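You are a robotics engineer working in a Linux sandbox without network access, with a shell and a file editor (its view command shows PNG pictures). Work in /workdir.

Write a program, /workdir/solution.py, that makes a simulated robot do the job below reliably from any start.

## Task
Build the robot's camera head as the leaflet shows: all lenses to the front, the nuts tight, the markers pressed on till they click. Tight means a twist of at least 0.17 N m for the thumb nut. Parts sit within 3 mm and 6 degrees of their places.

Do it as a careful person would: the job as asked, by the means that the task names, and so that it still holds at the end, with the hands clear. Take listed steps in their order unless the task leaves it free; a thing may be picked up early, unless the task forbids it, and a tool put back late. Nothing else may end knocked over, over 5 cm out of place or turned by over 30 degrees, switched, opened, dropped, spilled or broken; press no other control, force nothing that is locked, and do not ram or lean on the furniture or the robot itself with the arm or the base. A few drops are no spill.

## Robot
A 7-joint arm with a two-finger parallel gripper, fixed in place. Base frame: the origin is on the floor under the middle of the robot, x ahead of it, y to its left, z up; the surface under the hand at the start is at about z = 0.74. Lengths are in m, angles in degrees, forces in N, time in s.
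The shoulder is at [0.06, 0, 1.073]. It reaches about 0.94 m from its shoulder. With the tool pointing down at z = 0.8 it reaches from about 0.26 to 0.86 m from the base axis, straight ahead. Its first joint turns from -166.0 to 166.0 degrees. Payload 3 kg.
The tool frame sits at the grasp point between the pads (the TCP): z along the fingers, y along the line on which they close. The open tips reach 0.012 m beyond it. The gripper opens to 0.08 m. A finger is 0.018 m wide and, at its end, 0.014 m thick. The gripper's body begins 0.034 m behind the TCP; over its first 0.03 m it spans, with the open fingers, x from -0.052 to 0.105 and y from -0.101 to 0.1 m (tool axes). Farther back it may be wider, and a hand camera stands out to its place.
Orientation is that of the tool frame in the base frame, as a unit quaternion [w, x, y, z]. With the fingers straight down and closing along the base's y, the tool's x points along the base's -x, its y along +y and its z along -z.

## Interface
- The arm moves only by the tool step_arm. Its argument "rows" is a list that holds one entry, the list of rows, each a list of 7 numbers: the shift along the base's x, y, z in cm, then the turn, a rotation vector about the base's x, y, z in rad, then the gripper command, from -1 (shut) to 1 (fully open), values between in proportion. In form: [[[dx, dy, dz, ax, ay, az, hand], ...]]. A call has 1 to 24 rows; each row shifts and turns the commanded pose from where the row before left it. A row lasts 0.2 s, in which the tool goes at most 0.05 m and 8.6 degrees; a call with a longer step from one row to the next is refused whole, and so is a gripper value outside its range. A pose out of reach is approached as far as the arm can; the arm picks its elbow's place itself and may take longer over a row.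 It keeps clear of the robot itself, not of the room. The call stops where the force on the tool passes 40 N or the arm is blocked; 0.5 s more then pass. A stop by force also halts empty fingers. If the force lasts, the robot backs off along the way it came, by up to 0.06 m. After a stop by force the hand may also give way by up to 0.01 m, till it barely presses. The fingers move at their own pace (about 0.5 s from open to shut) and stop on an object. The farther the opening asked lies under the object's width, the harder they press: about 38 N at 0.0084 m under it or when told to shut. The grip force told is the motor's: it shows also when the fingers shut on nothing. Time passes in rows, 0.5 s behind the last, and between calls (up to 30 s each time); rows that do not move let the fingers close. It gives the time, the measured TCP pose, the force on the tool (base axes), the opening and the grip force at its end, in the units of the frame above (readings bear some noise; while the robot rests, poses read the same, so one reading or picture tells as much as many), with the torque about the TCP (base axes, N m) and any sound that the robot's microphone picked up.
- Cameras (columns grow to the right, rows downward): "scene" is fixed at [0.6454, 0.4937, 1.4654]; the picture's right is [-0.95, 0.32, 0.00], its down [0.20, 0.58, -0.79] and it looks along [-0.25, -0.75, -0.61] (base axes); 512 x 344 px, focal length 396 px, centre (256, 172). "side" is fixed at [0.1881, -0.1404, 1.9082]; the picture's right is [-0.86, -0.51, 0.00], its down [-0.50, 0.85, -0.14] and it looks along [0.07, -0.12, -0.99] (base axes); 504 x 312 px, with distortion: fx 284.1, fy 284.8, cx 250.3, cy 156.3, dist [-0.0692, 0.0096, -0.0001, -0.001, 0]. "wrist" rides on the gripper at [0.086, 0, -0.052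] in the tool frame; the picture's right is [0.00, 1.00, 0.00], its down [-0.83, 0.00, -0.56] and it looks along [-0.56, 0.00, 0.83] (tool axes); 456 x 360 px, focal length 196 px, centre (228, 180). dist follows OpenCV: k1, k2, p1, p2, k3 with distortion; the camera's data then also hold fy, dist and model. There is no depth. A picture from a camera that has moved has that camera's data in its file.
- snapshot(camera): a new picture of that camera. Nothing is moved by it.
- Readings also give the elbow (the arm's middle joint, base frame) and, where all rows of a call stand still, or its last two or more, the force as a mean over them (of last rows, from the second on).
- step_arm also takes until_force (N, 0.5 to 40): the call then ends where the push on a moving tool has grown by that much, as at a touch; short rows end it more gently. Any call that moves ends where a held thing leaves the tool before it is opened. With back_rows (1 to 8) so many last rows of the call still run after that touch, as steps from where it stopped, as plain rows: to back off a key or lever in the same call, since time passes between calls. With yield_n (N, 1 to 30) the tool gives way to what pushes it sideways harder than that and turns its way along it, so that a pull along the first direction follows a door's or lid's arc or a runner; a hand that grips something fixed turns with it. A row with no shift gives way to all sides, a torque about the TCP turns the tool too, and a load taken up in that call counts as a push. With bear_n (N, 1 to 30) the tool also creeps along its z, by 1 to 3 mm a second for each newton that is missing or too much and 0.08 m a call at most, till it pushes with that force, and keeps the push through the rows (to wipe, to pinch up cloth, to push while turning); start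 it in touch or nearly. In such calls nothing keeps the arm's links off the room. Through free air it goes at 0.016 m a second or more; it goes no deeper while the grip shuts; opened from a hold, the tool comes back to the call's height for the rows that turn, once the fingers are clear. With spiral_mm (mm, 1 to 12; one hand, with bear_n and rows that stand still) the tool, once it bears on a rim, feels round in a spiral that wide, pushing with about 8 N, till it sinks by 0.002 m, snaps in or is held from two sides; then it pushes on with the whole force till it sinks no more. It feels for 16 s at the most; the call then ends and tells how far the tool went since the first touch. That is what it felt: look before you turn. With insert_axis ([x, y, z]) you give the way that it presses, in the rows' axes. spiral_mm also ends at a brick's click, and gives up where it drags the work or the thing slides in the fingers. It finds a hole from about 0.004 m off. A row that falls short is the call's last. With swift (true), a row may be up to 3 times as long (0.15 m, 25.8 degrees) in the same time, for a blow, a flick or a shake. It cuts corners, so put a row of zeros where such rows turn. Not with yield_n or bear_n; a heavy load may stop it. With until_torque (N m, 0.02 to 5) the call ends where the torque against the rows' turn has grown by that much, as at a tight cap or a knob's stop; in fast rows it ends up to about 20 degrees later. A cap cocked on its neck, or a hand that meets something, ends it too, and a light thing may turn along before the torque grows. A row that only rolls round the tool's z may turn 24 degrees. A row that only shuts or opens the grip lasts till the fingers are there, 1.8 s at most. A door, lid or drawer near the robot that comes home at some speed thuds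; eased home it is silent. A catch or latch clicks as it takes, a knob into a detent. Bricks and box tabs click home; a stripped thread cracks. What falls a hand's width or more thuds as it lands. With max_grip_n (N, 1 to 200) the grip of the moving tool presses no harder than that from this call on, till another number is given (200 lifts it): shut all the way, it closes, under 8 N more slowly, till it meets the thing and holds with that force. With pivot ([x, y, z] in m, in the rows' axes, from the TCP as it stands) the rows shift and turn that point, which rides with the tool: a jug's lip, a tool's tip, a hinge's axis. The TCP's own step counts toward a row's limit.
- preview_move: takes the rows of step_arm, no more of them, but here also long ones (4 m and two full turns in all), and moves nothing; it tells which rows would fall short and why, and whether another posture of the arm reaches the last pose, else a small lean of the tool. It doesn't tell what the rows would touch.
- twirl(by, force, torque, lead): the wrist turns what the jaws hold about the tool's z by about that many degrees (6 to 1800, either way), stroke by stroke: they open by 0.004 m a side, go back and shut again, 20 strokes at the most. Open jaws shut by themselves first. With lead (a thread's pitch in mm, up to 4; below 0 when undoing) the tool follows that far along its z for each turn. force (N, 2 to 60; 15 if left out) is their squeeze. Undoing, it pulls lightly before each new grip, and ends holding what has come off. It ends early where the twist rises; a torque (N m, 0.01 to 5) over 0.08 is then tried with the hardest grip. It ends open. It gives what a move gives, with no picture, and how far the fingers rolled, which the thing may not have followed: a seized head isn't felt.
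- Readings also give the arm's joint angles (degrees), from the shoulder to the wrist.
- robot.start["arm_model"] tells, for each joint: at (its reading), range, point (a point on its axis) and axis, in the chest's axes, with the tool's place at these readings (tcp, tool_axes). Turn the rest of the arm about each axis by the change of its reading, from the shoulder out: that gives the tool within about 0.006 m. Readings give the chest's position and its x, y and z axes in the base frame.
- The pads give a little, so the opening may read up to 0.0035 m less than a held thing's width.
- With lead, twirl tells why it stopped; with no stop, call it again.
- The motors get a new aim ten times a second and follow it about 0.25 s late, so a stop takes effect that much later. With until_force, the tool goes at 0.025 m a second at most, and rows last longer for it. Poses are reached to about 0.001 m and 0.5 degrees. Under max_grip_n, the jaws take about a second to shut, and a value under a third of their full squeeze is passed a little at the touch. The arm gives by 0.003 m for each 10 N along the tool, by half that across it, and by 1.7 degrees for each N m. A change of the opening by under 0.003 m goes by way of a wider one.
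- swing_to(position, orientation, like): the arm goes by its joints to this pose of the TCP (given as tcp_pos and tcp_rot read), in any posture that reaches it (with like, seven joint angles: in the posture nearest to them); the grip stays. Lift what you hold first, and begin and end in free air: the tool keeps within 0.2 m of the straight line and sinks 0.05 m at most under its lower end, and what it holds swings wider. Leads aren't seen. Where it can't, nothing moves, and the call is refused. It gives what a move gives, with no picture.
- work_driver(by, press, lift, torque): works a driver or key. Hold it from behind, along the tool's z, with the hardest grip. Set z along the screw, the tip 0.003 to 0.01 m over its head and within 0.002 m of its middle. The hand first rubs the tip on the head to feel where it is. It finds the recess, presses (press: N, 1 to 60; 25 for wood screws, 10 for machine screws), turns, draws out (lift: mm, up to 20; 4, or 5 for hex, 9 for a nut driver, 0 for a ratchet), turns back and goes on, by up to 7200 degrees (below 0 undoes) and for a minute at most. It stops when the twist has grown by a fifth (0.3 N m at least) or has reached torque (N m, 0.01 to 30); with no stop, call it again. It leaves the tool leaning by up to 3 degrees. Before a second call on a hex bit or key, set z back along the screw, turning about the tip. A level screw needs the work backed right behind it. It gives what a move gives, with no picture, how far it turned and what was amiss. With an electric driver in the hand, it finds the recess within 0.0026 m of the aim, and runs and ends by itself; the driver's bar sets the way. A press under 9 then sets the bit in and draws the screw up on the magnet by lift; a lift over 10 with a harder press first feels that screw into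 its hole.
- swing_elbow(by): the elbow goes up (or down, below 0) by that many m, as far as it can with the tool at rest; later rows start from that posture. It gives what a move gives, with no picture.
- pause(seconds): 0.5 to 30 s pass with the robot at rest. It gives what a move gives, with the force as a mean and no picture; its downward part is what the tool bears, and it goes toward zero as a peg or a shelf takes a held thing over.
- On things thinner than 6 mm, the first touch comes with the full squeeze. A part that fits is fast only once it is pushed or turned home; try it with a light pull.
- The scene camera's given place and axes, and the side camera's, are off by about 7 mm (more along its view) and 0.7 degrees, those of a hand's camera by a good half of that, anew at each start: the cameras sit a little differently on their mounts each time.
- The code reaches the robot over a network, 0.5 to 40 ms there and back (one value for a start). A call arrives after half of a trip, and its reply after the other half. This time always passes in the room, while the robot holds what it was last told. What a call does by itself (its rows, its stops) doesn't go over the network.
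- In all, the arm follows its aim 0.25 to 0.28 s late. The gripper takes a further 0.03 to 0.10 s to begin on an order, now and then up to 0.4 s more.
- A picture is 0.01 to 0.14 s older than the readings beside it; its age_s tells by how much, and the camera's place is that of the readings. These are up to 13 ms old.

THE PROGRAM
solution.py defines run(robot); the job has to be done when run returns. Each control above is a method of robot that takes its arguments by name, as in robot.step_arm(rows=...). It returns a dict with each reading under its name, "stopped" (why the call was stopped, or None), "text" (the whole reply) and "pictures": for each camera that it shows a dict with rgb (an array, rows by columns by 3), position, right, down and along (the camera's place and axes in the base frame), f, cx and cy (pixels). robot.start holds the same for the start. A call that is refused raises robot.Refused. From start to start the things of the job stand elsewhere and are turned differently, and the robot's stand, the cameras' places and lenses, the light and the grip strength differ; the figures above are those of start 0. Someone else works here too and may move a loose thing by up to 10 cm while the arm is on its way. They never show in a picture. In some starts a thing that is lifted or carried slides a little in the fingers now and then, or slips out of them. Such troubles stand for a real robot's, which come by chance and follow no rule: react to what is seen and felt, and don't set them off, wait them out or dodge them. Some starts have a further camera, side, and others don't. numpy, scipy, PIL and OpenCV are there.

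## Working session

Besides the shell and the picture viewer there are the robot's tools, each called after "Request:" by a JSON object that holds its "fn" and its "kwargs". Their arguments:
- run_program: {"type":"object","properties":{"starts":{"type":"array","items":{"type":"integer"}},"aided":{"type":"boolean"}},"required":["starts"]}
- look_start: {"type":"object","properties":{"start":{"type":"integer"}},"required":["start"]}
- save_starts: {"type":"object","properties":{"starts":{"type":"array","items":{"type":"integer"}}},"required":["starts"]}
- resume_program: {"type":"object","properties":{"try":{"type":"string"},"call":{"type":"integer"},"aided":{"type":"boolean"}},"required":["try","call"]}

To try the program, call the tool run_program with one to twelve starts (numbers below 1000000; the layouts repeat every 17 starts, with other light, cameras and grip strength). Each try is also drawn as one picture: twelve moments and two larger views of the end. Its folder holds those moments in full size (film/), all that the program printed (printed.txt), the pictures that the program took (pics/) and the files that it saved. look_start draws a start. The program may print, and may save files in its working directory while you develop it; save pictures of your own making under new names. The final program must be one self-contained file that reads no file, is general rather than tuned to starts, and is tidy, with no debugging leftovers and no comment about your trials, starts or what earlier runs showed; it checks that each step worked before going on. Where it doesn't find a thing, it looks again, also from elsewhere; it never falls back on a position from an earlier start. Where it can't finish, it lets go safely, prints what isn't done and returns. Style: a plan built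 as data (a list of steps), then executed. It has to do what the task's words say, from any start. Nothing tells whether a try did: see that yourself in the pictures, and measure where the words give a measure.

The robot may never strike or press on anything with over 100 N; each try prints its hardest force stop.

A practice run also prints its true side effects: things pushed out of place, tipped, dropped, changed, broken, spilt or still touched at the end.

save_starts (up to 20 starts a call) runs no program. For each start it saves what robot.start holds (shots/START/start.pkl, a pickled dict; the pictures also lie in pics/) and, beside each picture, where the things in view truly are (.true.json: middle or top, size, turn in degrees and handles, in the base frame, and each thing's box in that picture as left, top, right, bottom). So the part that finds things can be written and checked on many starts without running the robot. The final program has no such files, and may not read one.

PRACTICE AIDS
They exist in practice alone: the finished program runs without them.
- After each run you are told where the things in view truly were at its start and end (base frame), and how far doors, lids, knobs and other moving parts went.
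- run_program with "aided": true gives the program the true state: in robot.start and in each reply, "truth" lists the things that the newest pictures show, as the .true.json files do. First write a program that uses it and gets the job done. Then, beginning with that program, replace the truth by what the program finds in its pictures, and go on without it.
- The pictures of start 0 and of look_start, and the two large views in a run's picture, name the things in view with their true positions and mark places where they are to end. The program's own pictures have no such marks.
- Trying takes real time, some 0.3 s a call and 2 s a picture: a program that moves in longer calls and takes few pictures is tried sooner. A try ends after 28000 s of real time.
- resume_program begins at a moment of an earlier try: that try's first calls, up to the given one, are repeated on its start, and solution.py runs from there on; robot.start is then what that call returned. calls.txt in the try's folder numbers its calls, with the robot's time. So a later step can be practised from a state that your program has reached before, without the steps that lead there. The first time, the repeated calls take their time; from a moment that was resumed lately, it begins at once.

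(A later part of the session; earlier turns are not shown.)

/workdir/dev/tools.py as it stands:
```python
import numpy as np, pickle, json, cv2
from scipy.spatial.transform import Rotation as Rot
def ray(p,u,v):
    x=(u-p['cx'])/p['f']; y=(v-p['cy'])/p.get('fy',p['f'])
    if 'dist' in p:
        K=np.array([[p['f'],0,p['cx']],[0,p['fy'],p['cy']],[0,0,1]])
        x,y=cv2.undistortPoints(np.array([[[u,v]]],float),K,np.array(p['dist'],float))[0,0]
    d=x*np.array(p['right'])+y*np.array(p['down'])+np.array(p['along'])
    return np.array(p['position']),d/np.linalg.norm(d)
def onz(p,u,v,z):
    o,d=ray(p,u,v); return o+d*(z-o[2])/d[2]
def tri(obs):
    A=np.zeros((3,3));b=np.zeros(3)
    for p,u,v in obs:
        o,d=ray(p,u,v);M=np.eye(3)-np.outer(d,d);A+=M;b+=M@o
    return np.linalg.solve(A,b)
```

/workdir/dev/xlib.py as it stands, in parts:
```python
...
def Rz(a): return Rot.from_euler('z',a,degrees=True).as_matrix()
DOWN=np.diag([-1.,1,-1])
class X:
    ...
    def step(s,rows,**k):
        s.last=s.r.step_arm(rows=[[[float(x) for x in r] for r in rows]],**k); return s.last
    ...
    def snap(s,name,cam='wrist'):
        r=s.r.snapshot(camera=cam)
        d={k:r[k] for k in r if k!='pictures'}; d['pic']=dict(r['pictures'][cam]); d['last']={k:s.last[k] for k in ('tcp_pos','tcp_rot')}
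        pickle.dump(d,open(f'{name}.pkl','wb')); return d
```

Request:
{"fn": "run_program", "kwargs": {"starts": [1], "aided": true}}

```text
start 1: the program ran to its end; ended at 17 s after 25 calls; force stops 0; side effects: none; picture: runs/003_start1/film.png
truly, at the start (base frame, m): head base middle [0.534, 0.01, 0.793], turned 168.0 degrees; blue camera middle [0.565, 0.148, 0.756], turned -64.0 degrees; blue camera middle [0.53, 0.245, 0.756], turned -69.0 degrees; orange camera middle [0.625, 0.322, 0.757], turned 42.0 degrees; circuit board middle [0.333, 0.206, 0.751], turned 119.0 degrees; spacer middle [0.348, 0.313, 0.761], turned 132.0 degrees; spacer middle [0.499, 0.357, 0.761], turned 164.0 degrees; spacer middle [0.509, 0.143, 0.761], turned 87.0 degrees; spacer middle [0.674, 0.162, 0.761], turned -146.0 degrees; top plate middle [0.613, -0.293, 0.768], turned -107.0 degrees; depth sensor middle [0.569, -0.497, 0.753], turned -24.0 degrees; yellow lamp middle [0.384, -0.352, 0.755], turned -176.0 degrees; yellow lamp middle [0.365, -0.432, 0.755], turned -112.0 degrees; thumb nut middle [0.427, -0.127, 0.747], turned 124.0 degrees; thumb nut middle [0.417, -0.215, 0.747], turned -80.0 degrees; thumb nut middle [0.421, -0.292, 0.747], turned -75.0 degrees
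truly, at the end (base frame, m): head base middle [0.54, -0.002, 0.793], turned 152.0 degrees; blue camera middle [0.565, 0.148, 0.756], turned -64.0 degrees; blue camera middle [0.53, 0.245, 0.756], turned -69.0 degrees; orange camera middle [0.625, 0.322, 0.757], turned 42.0 degrees; circuit board middle [0.333, 0.206, 0.751], turned 119.0 degrees; spacer middle [0.348, 0.313, 0.761], turned 132.0 degrees; spacer middle [0.499, 0.357, 0.761], turned 164.0 degrees; spacer middle [0.509, 0.143, 0.761], turned 87.0 degrees; spacer middle [0.674, 0.162, 0.761], turned -146.0 degrees; top plate middle [0.613, -0.293, 0.768], turned -107.0 degrees; depth sensor middle [0.569, -0.497, 0.753], turned -24.0 degrees; yellow lamp middle [0.384, -0.352, 0.755], turned -176.0 degrees; yellow lamp middle [0.365, -0.432, 0.755], turned -112.0 degrees; thumb nut middle [0.427, -0.127, 0.747], turned 124.0 degrees; thumb nut middle [0.417, -0.215, 0.747], turned -80.0 degrees; thumb nut middle [0.421, -0.292, 0.747], turned -75.0 degrees
'centre': [0.613, -0.293, 0.768], 'size': [0.24, 0.088, 0.016], 'yaw': -107.0, 'tilt': 0, 'foot_top_z': [0.76, 0.776]}, {'name': 'depth sensor', 'centre': [0.569, -0.497, 0.753], 'size': [0.11, 0.024, 0.027], 'yaw': -24.0, 'tilt': 0, 'foot_top_z': [0.74, 0.767]}, {'name': 'yellow lamp', 'centre': [0.384, -0.352, 0.755], 'size': [0.022, 0.025, 0.03], 'yaw': -176.0, 'tilt': 0, 'foot_top_z': [0.74, 0.77]}, {'name': 'yellow lamp', 'centre': [0.365, -0.432, 0.755], 'size': [0.022, 0.025, 0.03], 'yaw': -112.0, 'tilt': 0, 'foot_top_z': [0.74, 0.77]}, {'name': 'thumb nut', 'centre': [0.427, -0.127, 0.747], 'size': [0.024, 0.024, 0.015], 'yaw': 124.0, 'tilt': 0, 'foot_top_z': [0.74, 0.755]}, {'name': 'thumb nut', 'centre': [0.417, -0.215, 0.747], 'size': [0.024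, 0.024, 0.015], 'yaw': -80.0, 'tilt': 0, 'foot_top_z': [0.74, 0.755]}, {'name': 'thumb nut', 'centre': [0.421, -0.292, 0.747], 'size': [0.024, 0.024, 0.015], 'yaw': -75.0, 'tilt': 0, 'foot_top_z': [0.74, 0.755]}]
0.6378588676452637 clock: 0.7
tcp_pos: [0.4358, 0.0183, 1.0237]
tcp_rot: [0.001, 0.0, 1.0, 0.0]
ft_force: [-0.3, 0.1, -0.5]
torque: [0.01, 0.0, -0.02]
gripper_width: 0.08
gripper_force: 0.1
joint angles: [2.6, -27.0, 0.2, 153.4, 0.1, 53.6, 2.7]
elbow: [-0.012, -0.0021, 1.39]
joints allow a turn about the tool's z of: [160.0, -260.0]
chest position: [-0.0001, 0.0002, 1.073]
chest axes: [[1.0, 0.0, 0.0], [0.0, 1.0, 0.0], [0.0, 0.0, 1.0]] dict_keys(['stopped', 'text', 'clock', 'tcp_pos', 'tcp_rot', 'ft_force', 'torque', 'gripper_width', 'gripper_force', 'joint angles', 'elbow', "joints allow a turn about the tool's z of", 'chest position', 'chest axes', 'truth', 'pictures']) []
0 0 0.7403264045715332 None [-0.00014775  0.00068254 -0.00032512]
0 1 0.7130417823791504 None [ 0.00035225 -0.00207746  0.00067488]
0 2 0.936394214630127 None [-0.00084775  0.00046254 -0.00052512]
0 3 0.5431094169616699 None [-0.00124775 -0.00029746 -0.00032512]
1 3 0.6283488273620605 None [ 1.31224609e-03 -2.46283697e-06  9.74879708e-04]
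1 2 0.7006278038024902 None [ 1.51224609e-03 -1.44246284e-03 -2.51202917e-05]
1 1 0.7493617534637451 None [-0.00058775  0.00121754 -0.00112512]
1 0 0.918231725692749 None [-0.00018775 -0.00192246  0.00137488]
2 0 0.5979177951812744 None [ 0.00069225  0.00086254 -0.00042512]
2 1 0.6575930118560791 None [3.92246086e-04 2.53716303e-06 1.87487971e-03]
2 2 0.662184476852417 None [-6.07753914e-04 -5.74628370e-05  7.48797083e-05]
2 3 0.9885537624359131 None [ 0.00109225  0.00058254 -0.00102512]
taken
```

```bash
cd /workdir; ls runs/003_start1 runs/003_start1/*/ | head -70; cat > dev/leaf.py <<'EOF'
import pickle,glob,cv2,numpy as np
for j in range(3):
    ims=[]
    for i in range(4):
        f=glob.glob(f'runs/003_start1/**/leaf{j}{i}.pkl',recursive=True)[0]
        im=pickle.load(open(f,'rb'))['pic']['rgb'][::-1,::-1,::-1]
        ims.append(cv2.resize(im[80:280,128:328],None,fx=4,fy=4,interpolation=cv2.INTER_CUBIC))
    cv2.imwrite(f'v/leaf{j}.png',np.vstack([np.hstack(ims[:2]),np.hstack(ims[2:])]))
EOF
python3 dev/leaf.py
```

```text
runs/003_start1:
calls.txt
film
film.png
leaf00.pkl
leaf01.pkl
leaf02.pkl
leaf03.pkl
leaf10.pkl
leaf11.pkl
leaf12.pkl
leaf13.pkl
leaf20.pkl
leaf21.pkl
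leaf22.pkl
leaf23.pkl
pics
printed.txt
solution.py

runs/003_start1/film/:
00_0s.png
01_0s.png
02_6s.png
03_6s.png
04_6s.png
05_12s.png
06_12s.png
07_17s.png
08_17s.png
09_17s.png
10_17s.png
11_17s.png

runs/003_start1/pics/:
000_scene.json
000_scene.png
000_side.json
000_side.png
000_wrist.json
000_wrist.png
003_wrist.json
003_wrist.png
005_wrist.json
005_wrist.png
008_wrist.json
008_wrist.png
010_wrist.json
010_wrist.png
012_wrist.json
012_wrist.png
014_wrist.json
014_wrist.png
016_wrist.json
016_wrist.png
019_wrist.json
019_wrist.png
021_wrist.json
021_wrist.png
023_wrist.json
023_wrist.png
025_wrist.json
025_wrist.png
028_wrist.json
028_wrist.png
```

View /workdir/v/leaf0.png

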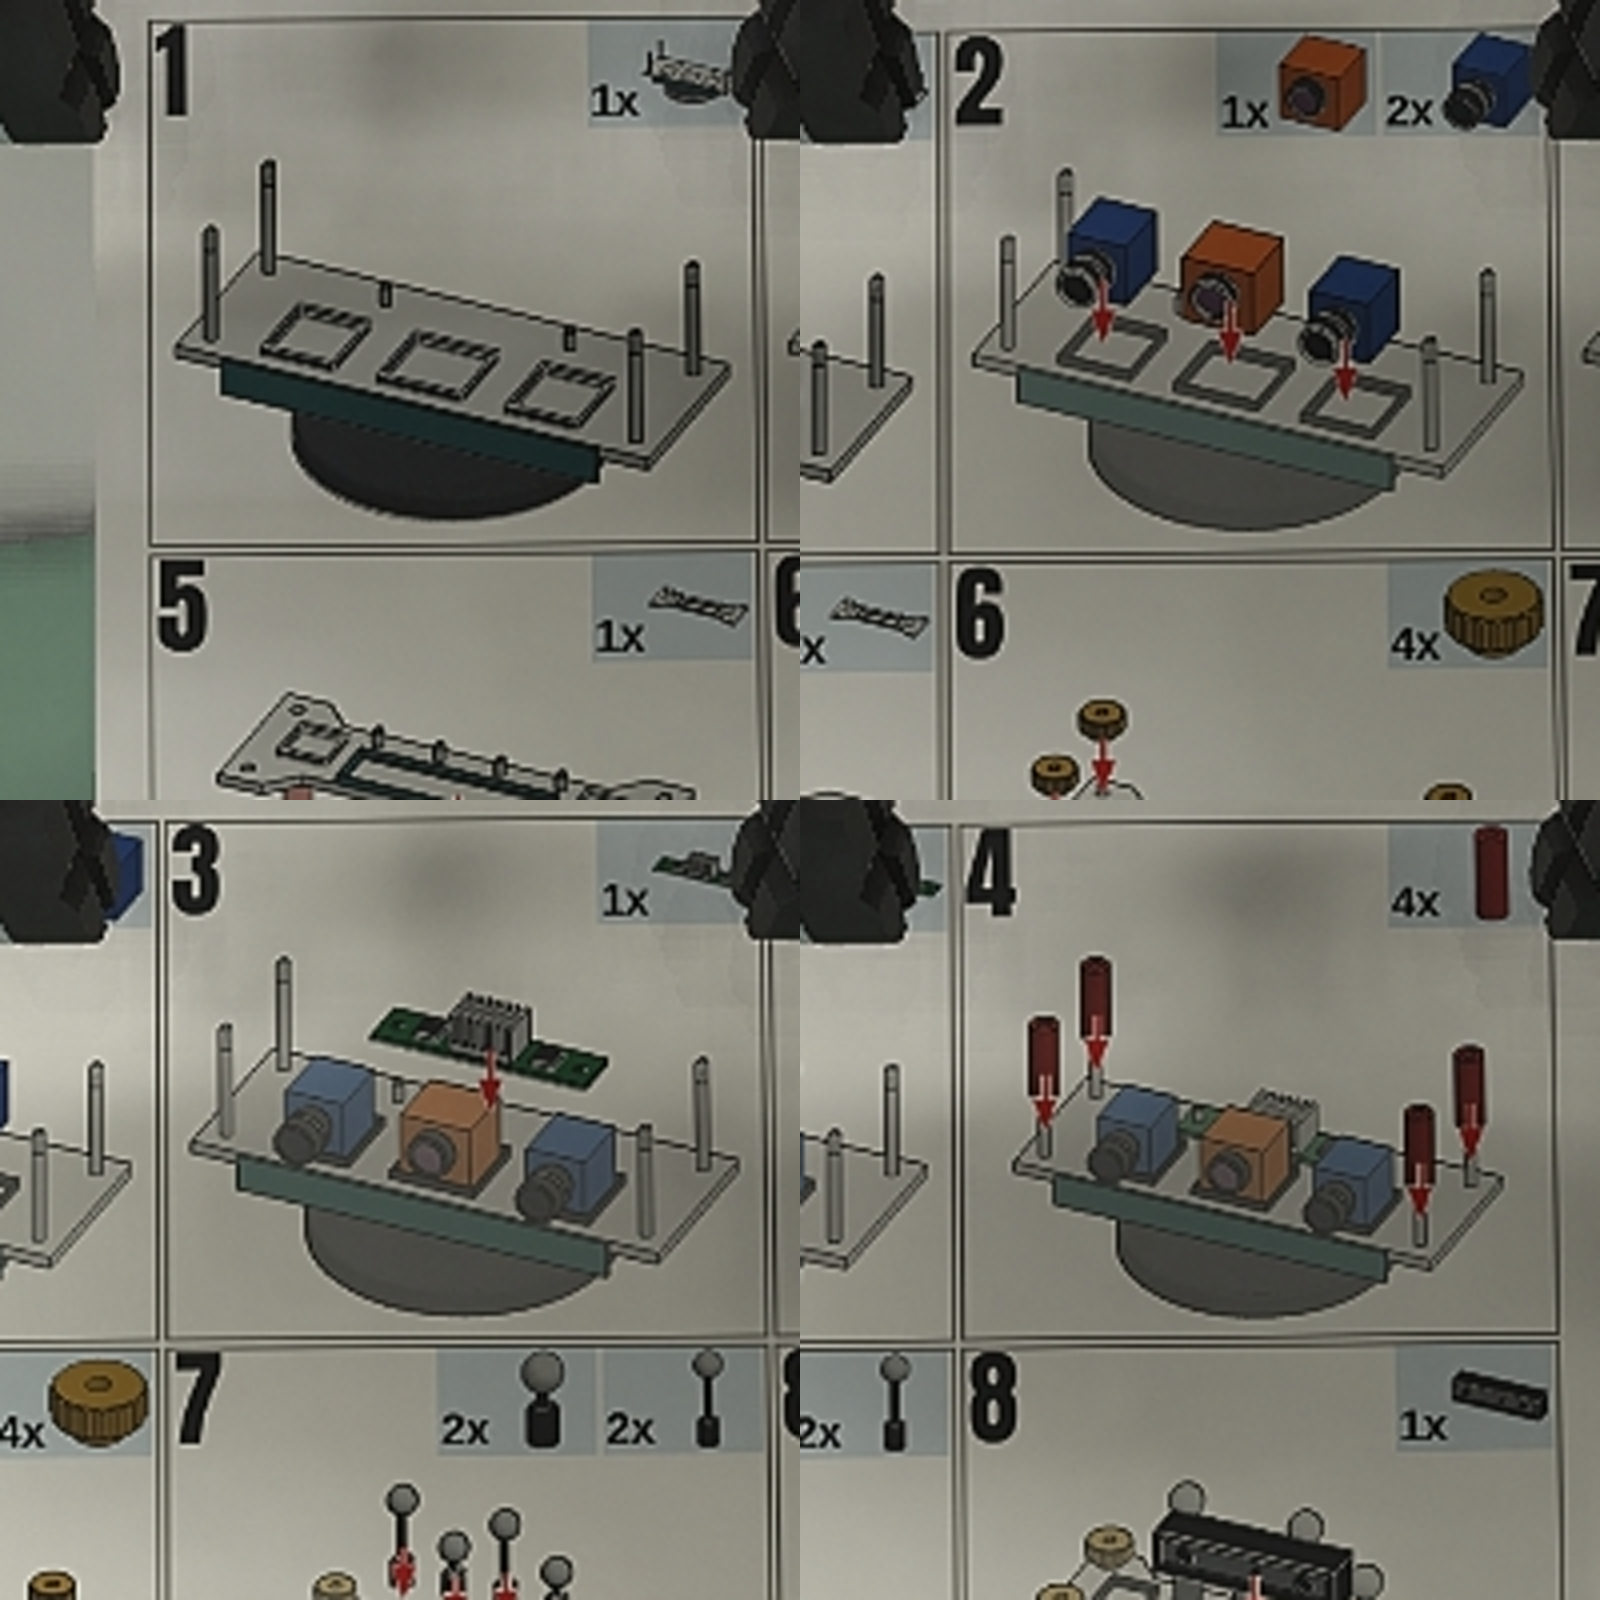

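View /workdir/v/leaf1.png

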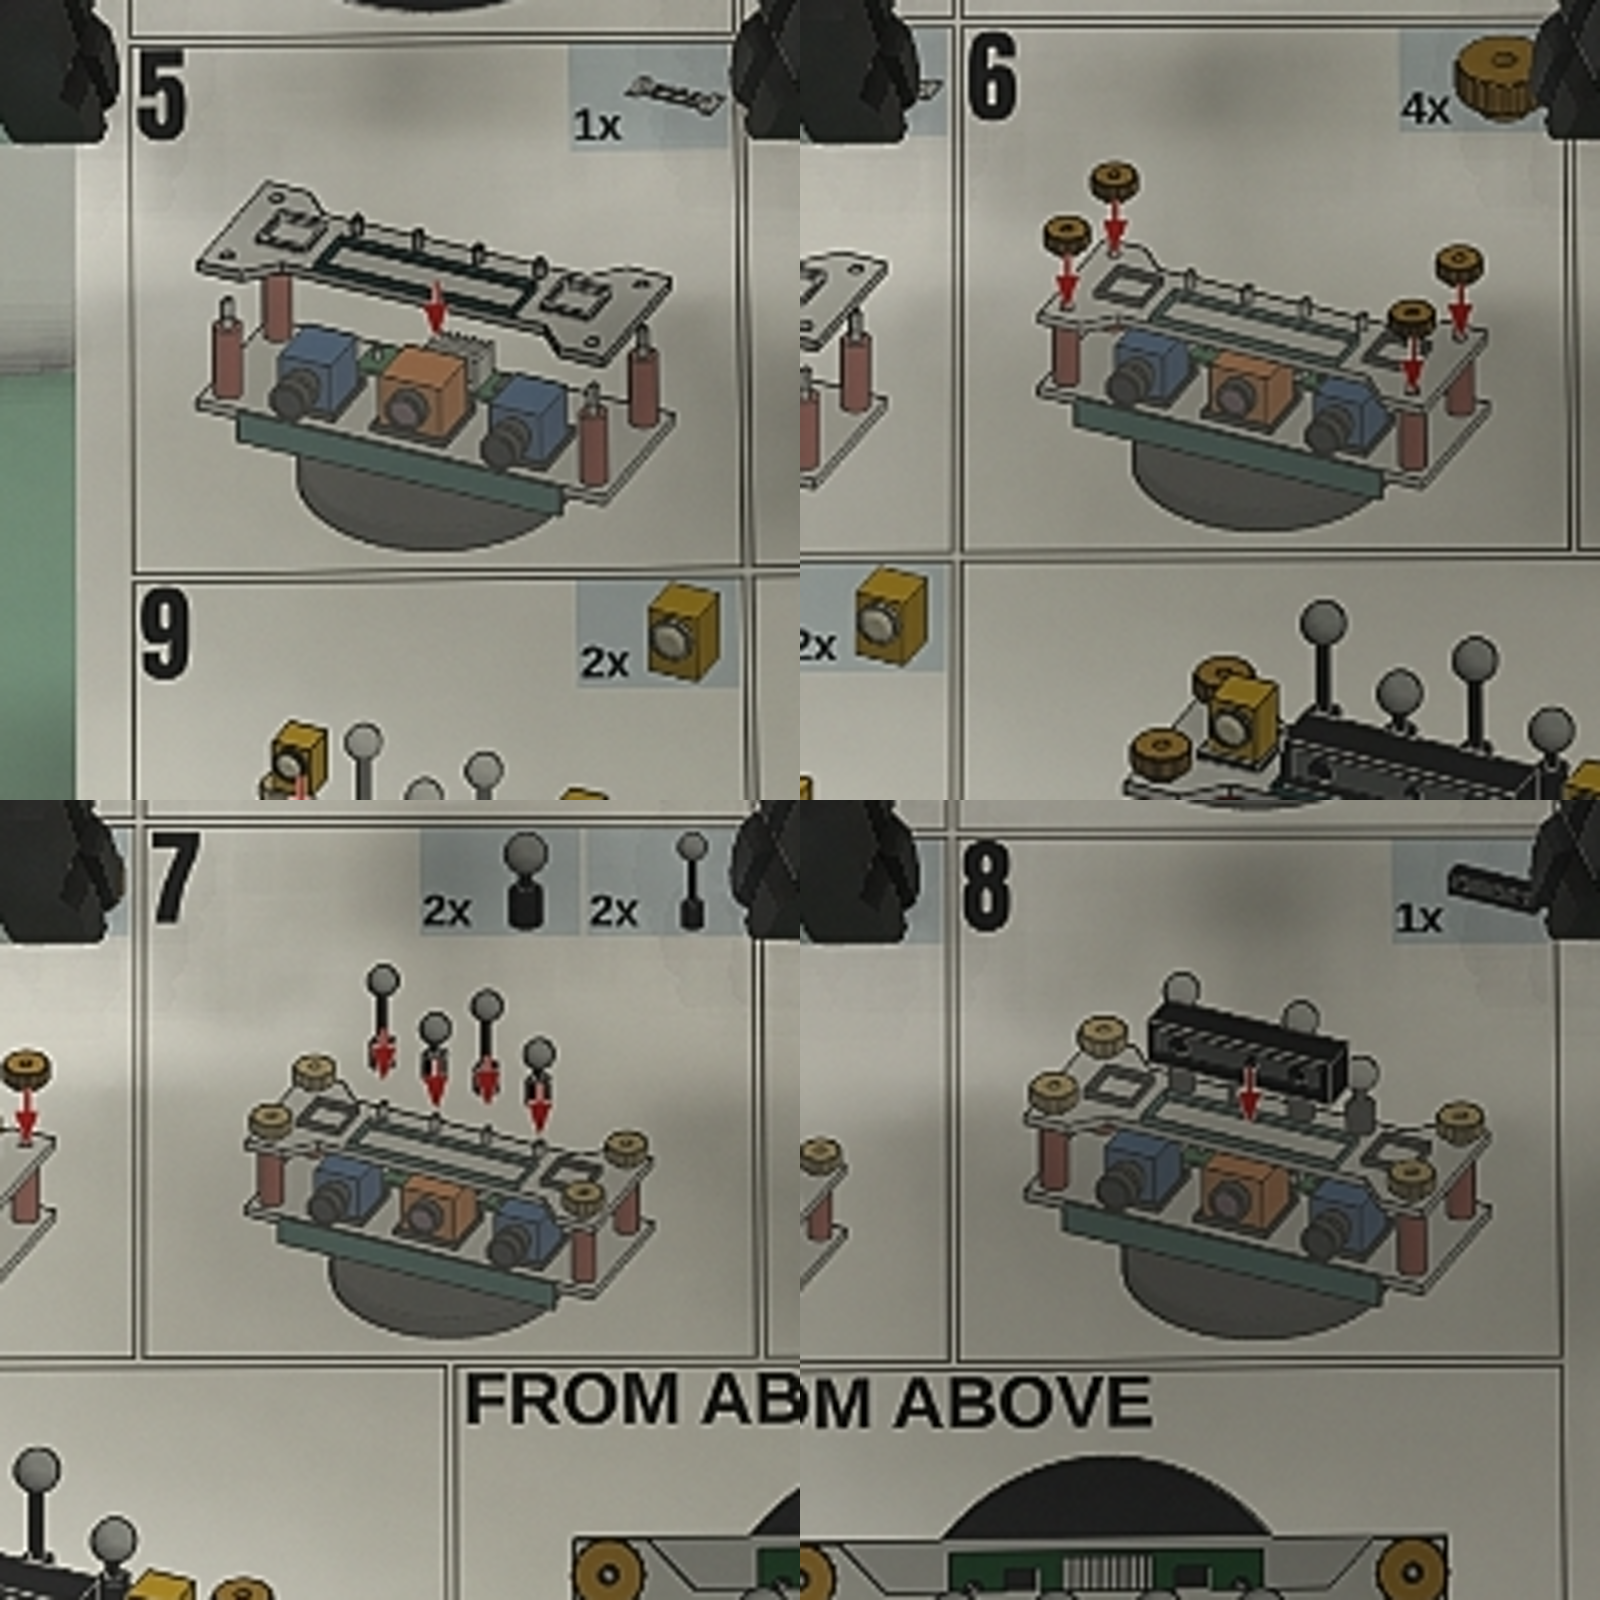

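View /workdir/v/leaf2.png

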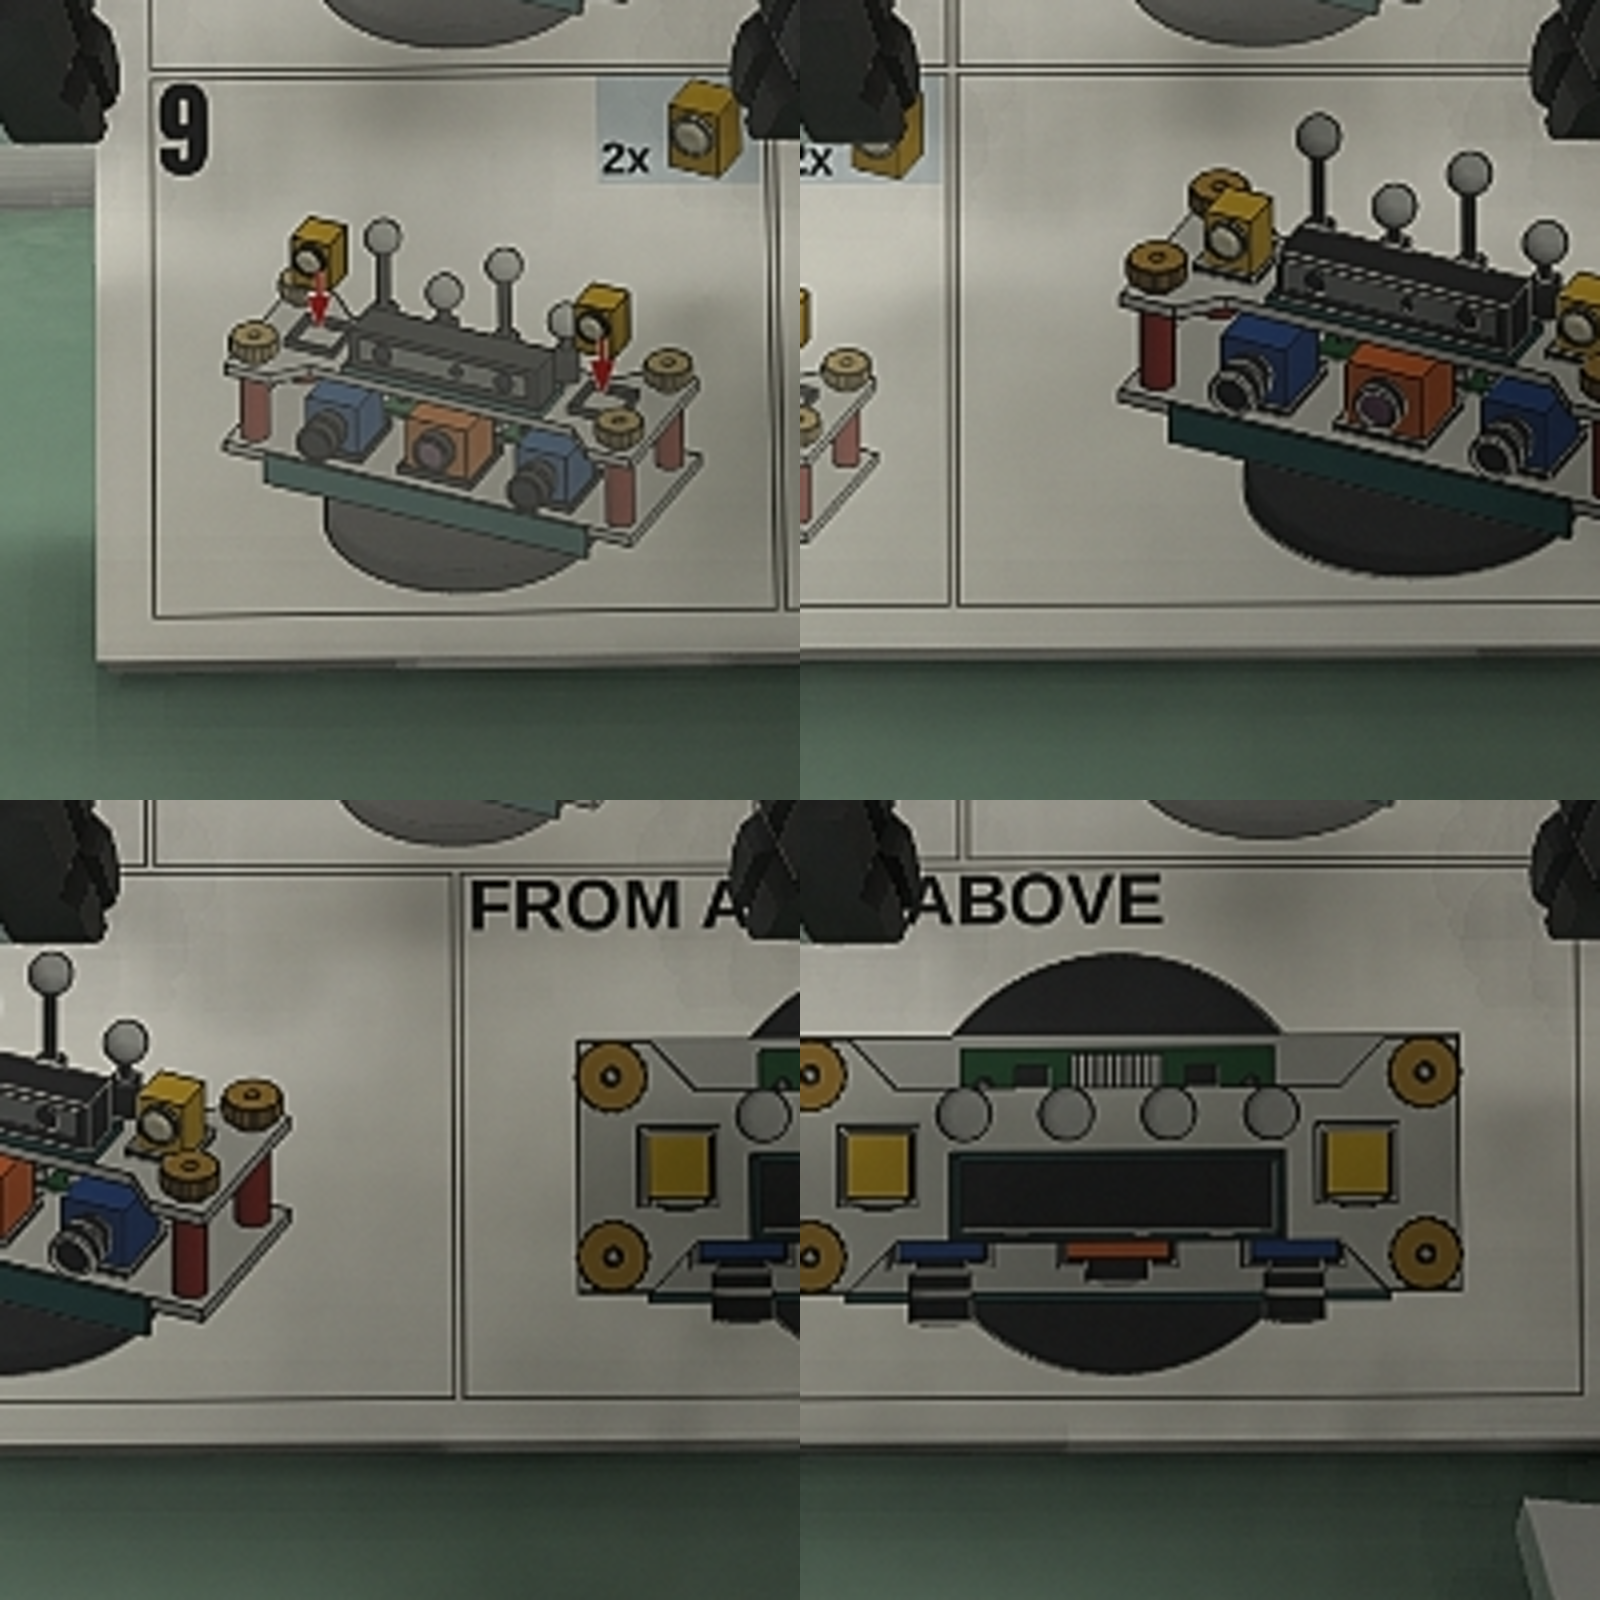

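Request:
{"fn": "save_starts", "kwargs": {"starts": [18,35,52,69,86,103,120,137,154,171,19,20,21,22,23,24,25,26,27,28]}}

```text
shots/18: start.pkl, pics/000_scene.true.json, pics/000_wrist.true.json, pics/000_side.true.json
shots/35: start.pkl, pics/000_scene.true.json, pics/000_wrist.true.json, pics/000_side.true.json
shots/52: start.pkl, pics/000_scene.true.json, pics/000_wrist.true.json, pics/000_side.true.json
shots/69: start.pkl, pics/000_scene.true.json, pics/000_wrist.true.json, pics/000_side.true.json
shots/86: start.pkl, pics/000_scene.true.json, pics/000_wrist.true.json, pics/000_side.true.json
shots/103: start.pkl, pics/000_scene.true.json, pics/000_wrist.true.json, pics/000_side.true.json
shots/120: start.pkl, pics/000_scene.true.json, pics/000_wrist.true.json, pics/000_side.true.json
shots/137: start.pkl, pics/000_scene.true.json, pics/000_wrist.true.json, pics/000_side.true.json
shots/154: start.pkl, pics/000_scene.true.json, pics/000_wrist.true.json, pics/000_side.true.json
shots/171: start.pkl, pics/000_scene.true.json, pics/000_wrist.true.json, pics/000_side.true.json
shots/19: start.pkl, pics/000_scene.true.json, pics/000_wrist.true.json, pics/000_side.true.json
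shots/20: start.pkl, pics/000_scene.true.json, pics/000_wrist.true.json, pics/000_side.true.json
shots/21: start.pkl, pics/000_scene.true.json, pics/000_wrist.true.json, pics/000_side.true.json
shots/22: start.pkl, pics/000_scene.true.json, pics/000_wrist.true.json, pics/000_side.true.json
shots/23: start.pkl, pics/000_scene.true.json, pics/000_wrist.true.json, pics/000_side.true.json
shots/24: start.pkl, pics/000_scene.true.json, pics/000_wrist.true.json, pics/000_side.true.json
shots/25: start.pkl, pics/000_scene.true.json, pics/000_wrist.true.json, pics/000_side.true.json
shots/26: start.pkl, pics/000_scene.true.json, pics/000_wrist.true.json, pics/000_side.true.json
shots/27: start.pkl, pics/000_scene.true.json, pics/000_wrist.true.json, pics/000_side.true.json
shots/28: start.pkl, pics/000_scene.true.json, pics/000_wrist.true.json, pics/000_side.true.json
```

```bash
cd /workdir
python3 -c "
import json,glob,pickle,numpy as np
for i in range(17):
    th={}
    for c in ['scene','wrist','side']:
        try: d=json.load(open(f'shots/{i}/pics/000_{c}.true.json'))
        except: continue
        for t in d['things']: th[(t['name'],tuple(t['centre']))]=t
    r=sorted((round(float(np.hypot(k[1][0]-.06,k[1][1])),2),k[0]) for k in th)
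    b=[k for k in th if k[0]=='head base'][0]
    print(i,len(th),r[:1],r[-3:],'base r',round(np.hypot(b[1][0]-.06,b[1][1]),2),'az',round(np.degrees(np.arctan2(b[1][1],b[1][0]-.06))),'yaw',th[b]['yaw'])
"
```

```text
0 16 [(0.28, 'thumb nut')] [(0.6, 'spacer'), (0.67, 'yellow lamp'), (0.73, 'orange camera')] base r 0.46 az -40 yaw -135.0
1 16 [(0.34, 'circuit board')] [(0.64, 'spacer'), (0.65, 'orange camera'), (0.71, 'depth sensor')] base r 0.47 az 1 yaw 168.0
2 16 [(0.42, 'thumb nut')] [(0.77, 'circuit board'), (0.78, 'blue camera'), (0.85, 'orange camera')] base r 0.66 az 55 yaw -32.0
3 16 [(0.38, 'spacer')] [(0.75, 'orange camera'), (0.75, 'top plate'), (0.82, 'spacer')] base r 0.56 az 42 yaw 37.0
4 16 [(0.25, 'depth sensor')] [(0.65, 'blue camera'), (0.67, 'orange camera'), (0.75, 'spacer')] base r 0.43 az 2 yaw 177.0
5 16 [(0.44, 'spacer')] [(0.74, 'circuit board'), (0.74, 'depth sensor'), (0.78, 'top plate')] base r 0.61 az 38 yaw -46.0
6 16 [(0.47, 'depth sensor')] [(0.79, 'yellow lamp'), (0.83, 'top plate'), (0.84, 'orange camera')] base r 0.68 az 37 yaw -128.0
7 16 [(0.37, 'depth sensor')] [(0.73, 'orange camera'), (0.78, 'spacer'), (0.79, 'circuit board')] base r 0.59 az 42 yaw 149.0
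8 16 [(0.36, 'spacer')] [(0.71, 'spacer'), (0.77, 'orange camera'), (0.8, 'blue camera')] base r 0.56 az 48 yaw -42.0
9 16 [(0.31, 'spacer')] [(0.67, 'top plate'), (0.71, 'spacer'), (0.8, 'yellow lamp')] base r 0.55 az 87 yaw -179.0
10 16 [(0.3, 'thumb nut')] [(0.73, 'circuit board'), (0.79, 'spacer'), (0.8, 'orange camera')] base r 0.49 az 59 yaw 29.0
11 16 [(0.39, 'depth sensor')] [(0.71, 'spacer'), (0.72, 'blue camera'), (0.75, 'orange camera')] base r 0.56 az 52 yaw -45.0
12 16 [(0.37, 'circuit board')] [(0.73, 'spacer'), (0.73, 'yellow lamp'), (0.75, 'blue camera')] base r 0.56 az 52 yaw -45.0
13 16 [(0.36, 'spacer')] [(0.73, 'blue camera'), (0.77, 'orange camera'), (0.85, 'circuit board')] base r 0.53 az 54 yaw -147.0
14 16 [(0.43, 'thumb nut')] [(0.73, 'orange camera'), (0.77, 'spacer'), (0.84, 'spacer')] base r 0.64 az 44 yaw -36.0
15 16 [(0.25, 'thumb nut')] [(0.54, 'orange camera'), (0.59, 'top plate'), (0.71, 'yellow lamp')] base r 0.47 az -10 yaw -104.0
16 16 [(0.3, 'thumb nut')] [(0.66, 'circuit board'), (0.69, 'blue camera'), (0.69, 'orange camera')] base r 0.52 az 4 yaw -92.0
```

```bash
cd /workdir; python3 -c "
import sys;sys.path.insert(0,'dev')
from tools import *
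from PIL import Image
S=[18, 35, 52, 69, 86, 103, 120, 137, 154, 171, 19, 20, 21, 22, 23, 24, 25, 26, 27, 28]
m=Image.new('RGB',(456*4,360*3))
for j,i in enumerate(S):
  d=pickle.load(open(f'shots/{i}/start.pkl','rb'))
  w=d['pictures']['wrist']
  R=Rot.from_quat(np.roll(d['tcp_rot'],-1)).as_matrix()
  t=json.load(open(f'shots/{i}/pics/000_scene.true.json'))['things'][0]
  print(i,d['tcp_pos'],w['f'],w['rgb'].shape,w.get('dist'),np.round(R.T@(w['position']-d['tcp_pos']),4),list(d['pictures']), d['pictures']['scene']['position'],d['pictures']['scene']['f'],t['centre'],t['yaw'])
  if j<12: m.paste(Image.fromarray(w['rgb']),((j%4)*456,(j//4)*360))
m.save('v/a.png')
"
```

```text
18 [0.3983, -0.2967, 0.9945] 195.8 (360, 456, 3) None [ 0.0862 -0.0001 -0.0526] ['scene', 'wrist', 'side'] [0.344  0.7208 1.4394] 366.8 [0.534, 0.01, 0.793] 168.0
35 [0.3499, -0.2052, 1.0271] 195.8 (360, 456, 3) None [ 0.0863  0.0001 -0.0526] ['scene', 'wrist', 'side'] [0.0651 0.698  1.9111] 472.6 [0.534, 0.01, 0.793] 168.0
52 [0.4415, 0.1392, 1.0165] 195.8 (360, 456, 3) None [ 0.0867 -0.0002 -0.0527] ['scene', 'wrist', 'side'] [0.2828 0.7138 1.437 ] 408.7 [0.534, 0.01, 0.793] 168.0
69 [0.4235, 0.2194, 1.0054] 195.8 (360, 456, 3) None [ 0.0865 -0.0003 -0.0523] ['scene', 'wrist', 'side'] [0.1504 1.0324 1.5493] 472.6 [0.534, 0.01, 0.793] 168.0
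86 [0.4019, -0.112, 1.0139] 195.8 (360, 456, 3) None [ 0.0861  0.     -0.0525] ['scene', 'wrist', 'side'] [0.2845 0.6759 1.4924] 400.2 [0.534, 0.01, 0.793] 168.0
103 [0.378, -0.1511, 0.9941] 195.8 (360, 456, 3) None [ 0.0865  0.     -0.0526] ['scene', 'wrist', 'side'] [0.3476 0.9763 1.6883] 472.6 [0.534, 0.01, 0.793] 168.0
120 [0.3907, -0.1359, 1.0191] 195.8 (360, 456, 3) None [ 0.0862  0.0001 -0.0525] ['scene', 'wrist', 'side'] [0.194  1.0221 1.5845] 472.6 [0.534, 0.01, 0.793] 168.0
137 [0.3816, -0.2996, 1.0521] 195.8 (360, 456, 3) None [ 0.0866 -0.0003 -0.0522] ['scene', 'wrist', 'side'] [0.1359 0.7558 1.8865] 472.6 [0.534, 0.01, 0.793] 168.0
154 [0.395, -0.2549, 1.0025] 195.8 (360, 456, 3) None [ 0.0868  0.0001 -0.0518] ['scene', 'wrist', 'side'] [0.0364 0.5652 1.5131] 387.1 [0.534, 0.01, 0.793] 168.0
171 [0.5268, 0.1626, 1.0161] 195.8 (360, 456, 3) None [ 0.0867  0.0001 -0.0526] ['scene', 'wrist', 'side'] [0.4338 0.7166 1.4525] 375.3 [0.534, 0.01, 0.793] 168.0
19 [0.4393, 0.206, 1.0307] 195.8 (360, 456, 3) None [ 0.0862 -0.0001 -0.0526] ['scene', 'wrist', 'side'] [-0.3389  0.5612  1.6186] 390.4 [0.442, 0.537, 0.793] -32.0
20 [0.3749, 0.4158, 1.0268] 195.8 (360, 456, 3) None [ 0.0862  0.     -0.0526] ['scene', 'wrist', 'side'] [-0.3155  0.6186  1.3845] 390.0 [0.481, 0.376, 0.793] 37.0
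21 [0.3924, 0.121, 1.0466] 195.8 (360, 456, 3) None [ 0.0863 -0.0005 -0.0524] ['scene', 'wrist', 'side'] [-0.131   0.986   1.6497] 472.6 [0.487, 0.016, 0.793] 177.0
22 [0.3945, 0.2823, 1.0385] 195.8 (360, 456, 3) None [ 0.0862 -0.0005 -0.0527] ['scene', 'wrist', 'side'] [-0.2981  0.6328  1.4186] 446.2 [0.541, 0.379, 0.793] -46.0
23 [0.2351, 0.3539, 1.02] 195.8 (360, 456, 3) None [ 0.0865  0.     -0.0522] ['scene', 'wrist', 'side'] [ 0.434  -0.4699  1.4975] 417.5 [0.601, 0.407, 0.793] -128.0
24 [0.3333, 0.4499, 1.0604] 195.8 (360, 456, 3) None [ 0.0864  0.0001 -0.0524] ['scene', 'wrist', 'side'] [-0.3917  0.392   1.5238] 424.7 [0.501, 0.398, 0.793] 149.0
25 [0.3971, 0.3945, 0.9969] 195.8 (360, 456, 3) None [ 0.0861  0.0002 -0.0524] ['scene', 'wrist', 'side'] [-0.511   0.7684  1.7757] 472.6 [0.435, 0.415, 0.793] -42.0
26 [0.0829, 0.4902, 1.0533] 195.8 (360, 456, 3) None [ 0.0864  0.0005 -0.0525] ['scene', 'wrist', 'side'] [0.5844 0.0855 1.7115] 355.0 [0.092, 0.548, 0.793] -179.0
27 [-0.0473, 0.4288, 1.0042] 195.8 (360, 456, 3) None [ 0.0862 -0.0002 -0.0526] ['scene', 'wrist', 'side'] [-0.1403  0.9205  1.61  ] 297.4 [0.316, 0.42, 0.793] 29.0
28 [0.3653, 0.1247, 1.0837] 195.8 (360, 456, 3) None [ 0.0864  0.0003 -0.0523] ['scene', 'wrist', 'side'] [-0.5131  0.4825  1.8569] 472.6 [0.403, 0.445, 0.793] -45.0
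```

View /workdir/v/a.png

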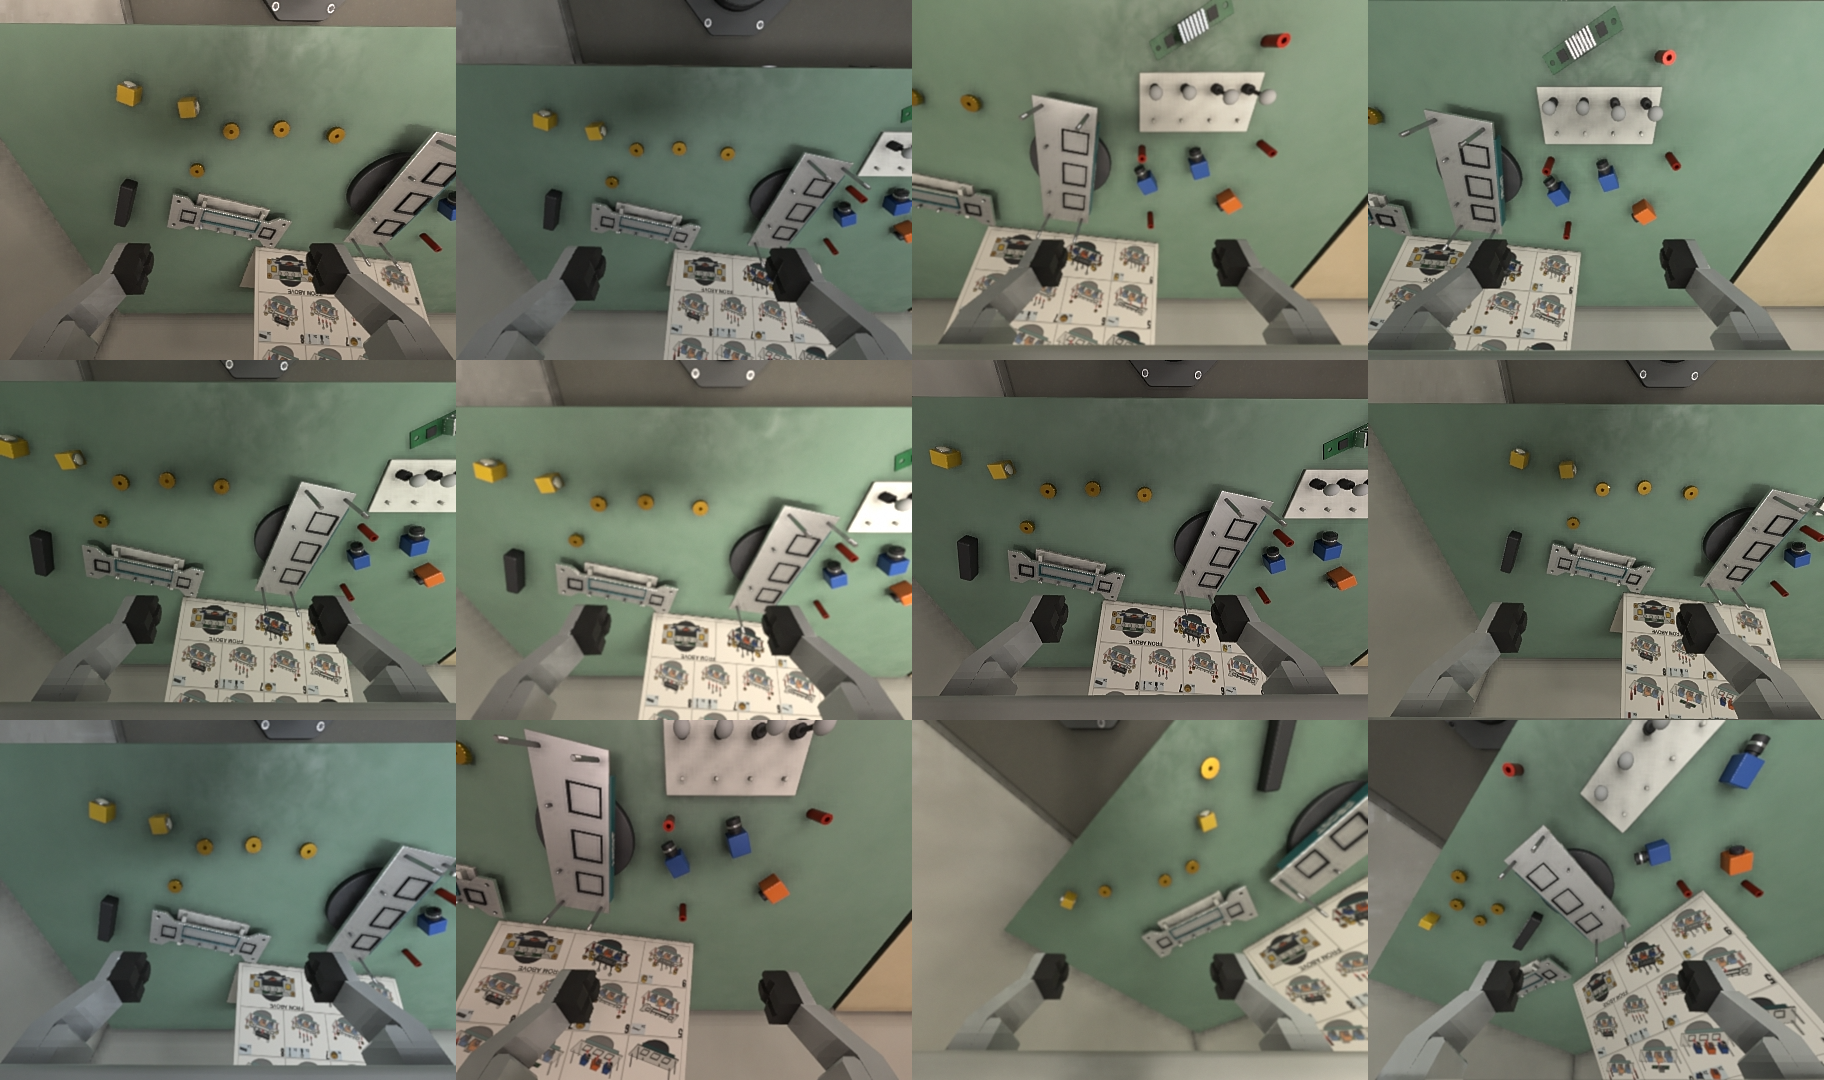

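```bash
cd /workdir; cat >> dev/xlib.py <<'EOF'
def wrap(a): return (a+180)%360-180
def yaw_of(R): return np.degrees(np.arctan2(-R[1,0],-R[0,0]))
def az(p): return np.degrees(np.arctan2(p[1],p[0]-0.06))
def rel(yaw,p): return (yaw-az(p)+135)%360-135
def fly(x,p,yaw,tilt=0,hold=2):
    p=np.array(p,float); p0=x.p; R0=x.R; y0=rel(yaw_of(R0),p0)+az(p0); y1=rel(yaw,p)+az(p)
    T0=Rot.from_matrix(DOWN.T@Rz(-y0)@R0).as_rotvec(); T1=np.array([0,np.radians(tilt),0])
    n=int(max(1,np.ceil(np.linalg.norm(p-p0)/.045),np.ceil((abs(y1-y0)+np.degrees(np.linalg.norm(T1-T0)))/8)))
    rows=[];Rp=R0
    for i in range(1,n+1):
        R=Rz(y0+(y1-y0)*i/n)@DOWN@Rot.from_rotvec(T0+(T1-T0)*i/n).as_matrix()
        rows.append(list((p-p0)/n*100)+list(Rot.from_matrix(R@Rp.T).as_rotvec())+[x.hand]);Rp=R
    rows+=[[0]*6+[x.hand]]*hold
    for i in range(0,len(rows),24):
        x.step(rows[i:i+24])
        if x.last['stopped']: print('stopped',x.last['stopped']);break
    return np.round((x.p-p)*1000,1),np.round(np.degrees(Rot.from_matrix(x.R@R.T).as_rotvec()),2)
EOF
cat > dev/e2.py <<'EOF'
def run(robot):
    x=X(robot)
    T=[('base',[0.534,0.01,0.78],168,0.875,0.0),('baseL',[0.534+.08*.978,0.01-.08*.208,0.78],168,0.875,0.0),('baseR',[0.534-.08*.978,0.01+.08*.208,0.78],168,0.875,0.0),
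       ('blue',[0.53,0.245,0.756],-69,0.80,0),('orange',[0.625,0.322,0.757],42,0.80,0),('spacer',[0.499,0.357,0.761],0,0.805,0),
       ('tray',[0.415,0.20,0.77],90,0.85,0),('board',[0.333,0.206,0.751],119,0.84,0),
       ('nut',[0.421,-0.292,0.747],0,0.795,0),('lamp',[0.365,-0.432,0.755],-112,0.795,0),('sensor',[0.569,-0.497,0.753],-24,0.80,0),('top',[0.613,-0.293,0.768],-107,0.86,0)]
    for name,c,yaw,z,_ in T:
        c=np.array(c)
        ys=sorted([rel(yaw+45*k,c)+az(c) for k in range(8)])
        ys=[y for y in ys if -112<y-az(c)<203]
        fly(x,[x.p[0],x.p[1],0.93],yaw_of(x.R),hold=0)
        fly(x,[c[0],c[1],0.93],ys[0],hold=0)
        for k,y in enumerate(ys):
            back=0.0 if k%2==0 else 0.04
            if name in('blue',): z=0.845
            p=np.r_[c[:2],z]+Rz(y)@[back,0,0]
            if name in ('base','baseL') and p[0]>0.6: p[0]=0.6
            e=fly(x,p,y)
            x.snap(f'{name}_{k}')
            if name in('base','blue'):print(name,round(y),e,x.last['joint angles'])
    fly(x,[0.5,-0.2,0.95],0)
    for i in range(4): print(fly(x,[0.5,-0.2,0.95],0,hold=0))
    for i in range(6): x.step([[0,0,0,0,0,0,1]]); print(x.last['tcp_pos'],x.last['tcp_rot'],x.last['ft_force'],x.last['torque'])
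    for i in range(6): x.step([[0.03,0,0,0,0,0,1]]); print(x.last['tcp_pos'],x.last['tcp_rot'],x.last['ft_force'])
    for h in (0.5,0,-0.5,-0.8,-1):
        x.step([[0,0,0,0,0,0,h]]); print(h,x.last['gripper_width'],x.last['gripper_force'],x.last['clock']); x.snap(f'hand_{h}')
    print(robot.pause(seconds=1)['text'])
    for r in (0.7,0.75,0.78,0.8,0.82,0.85,0.88):
        d=np.array([0.06+r*0.8,-r*0.6,0.76])-x.p
        print(r,robot.preview_move(rows=[[[float(v) for v in d*100]+[0,0,0,1]]])['text'])
EOF
cat dev/xlib.py dev/e2.py > solution.py
```

```text
(no output)
```

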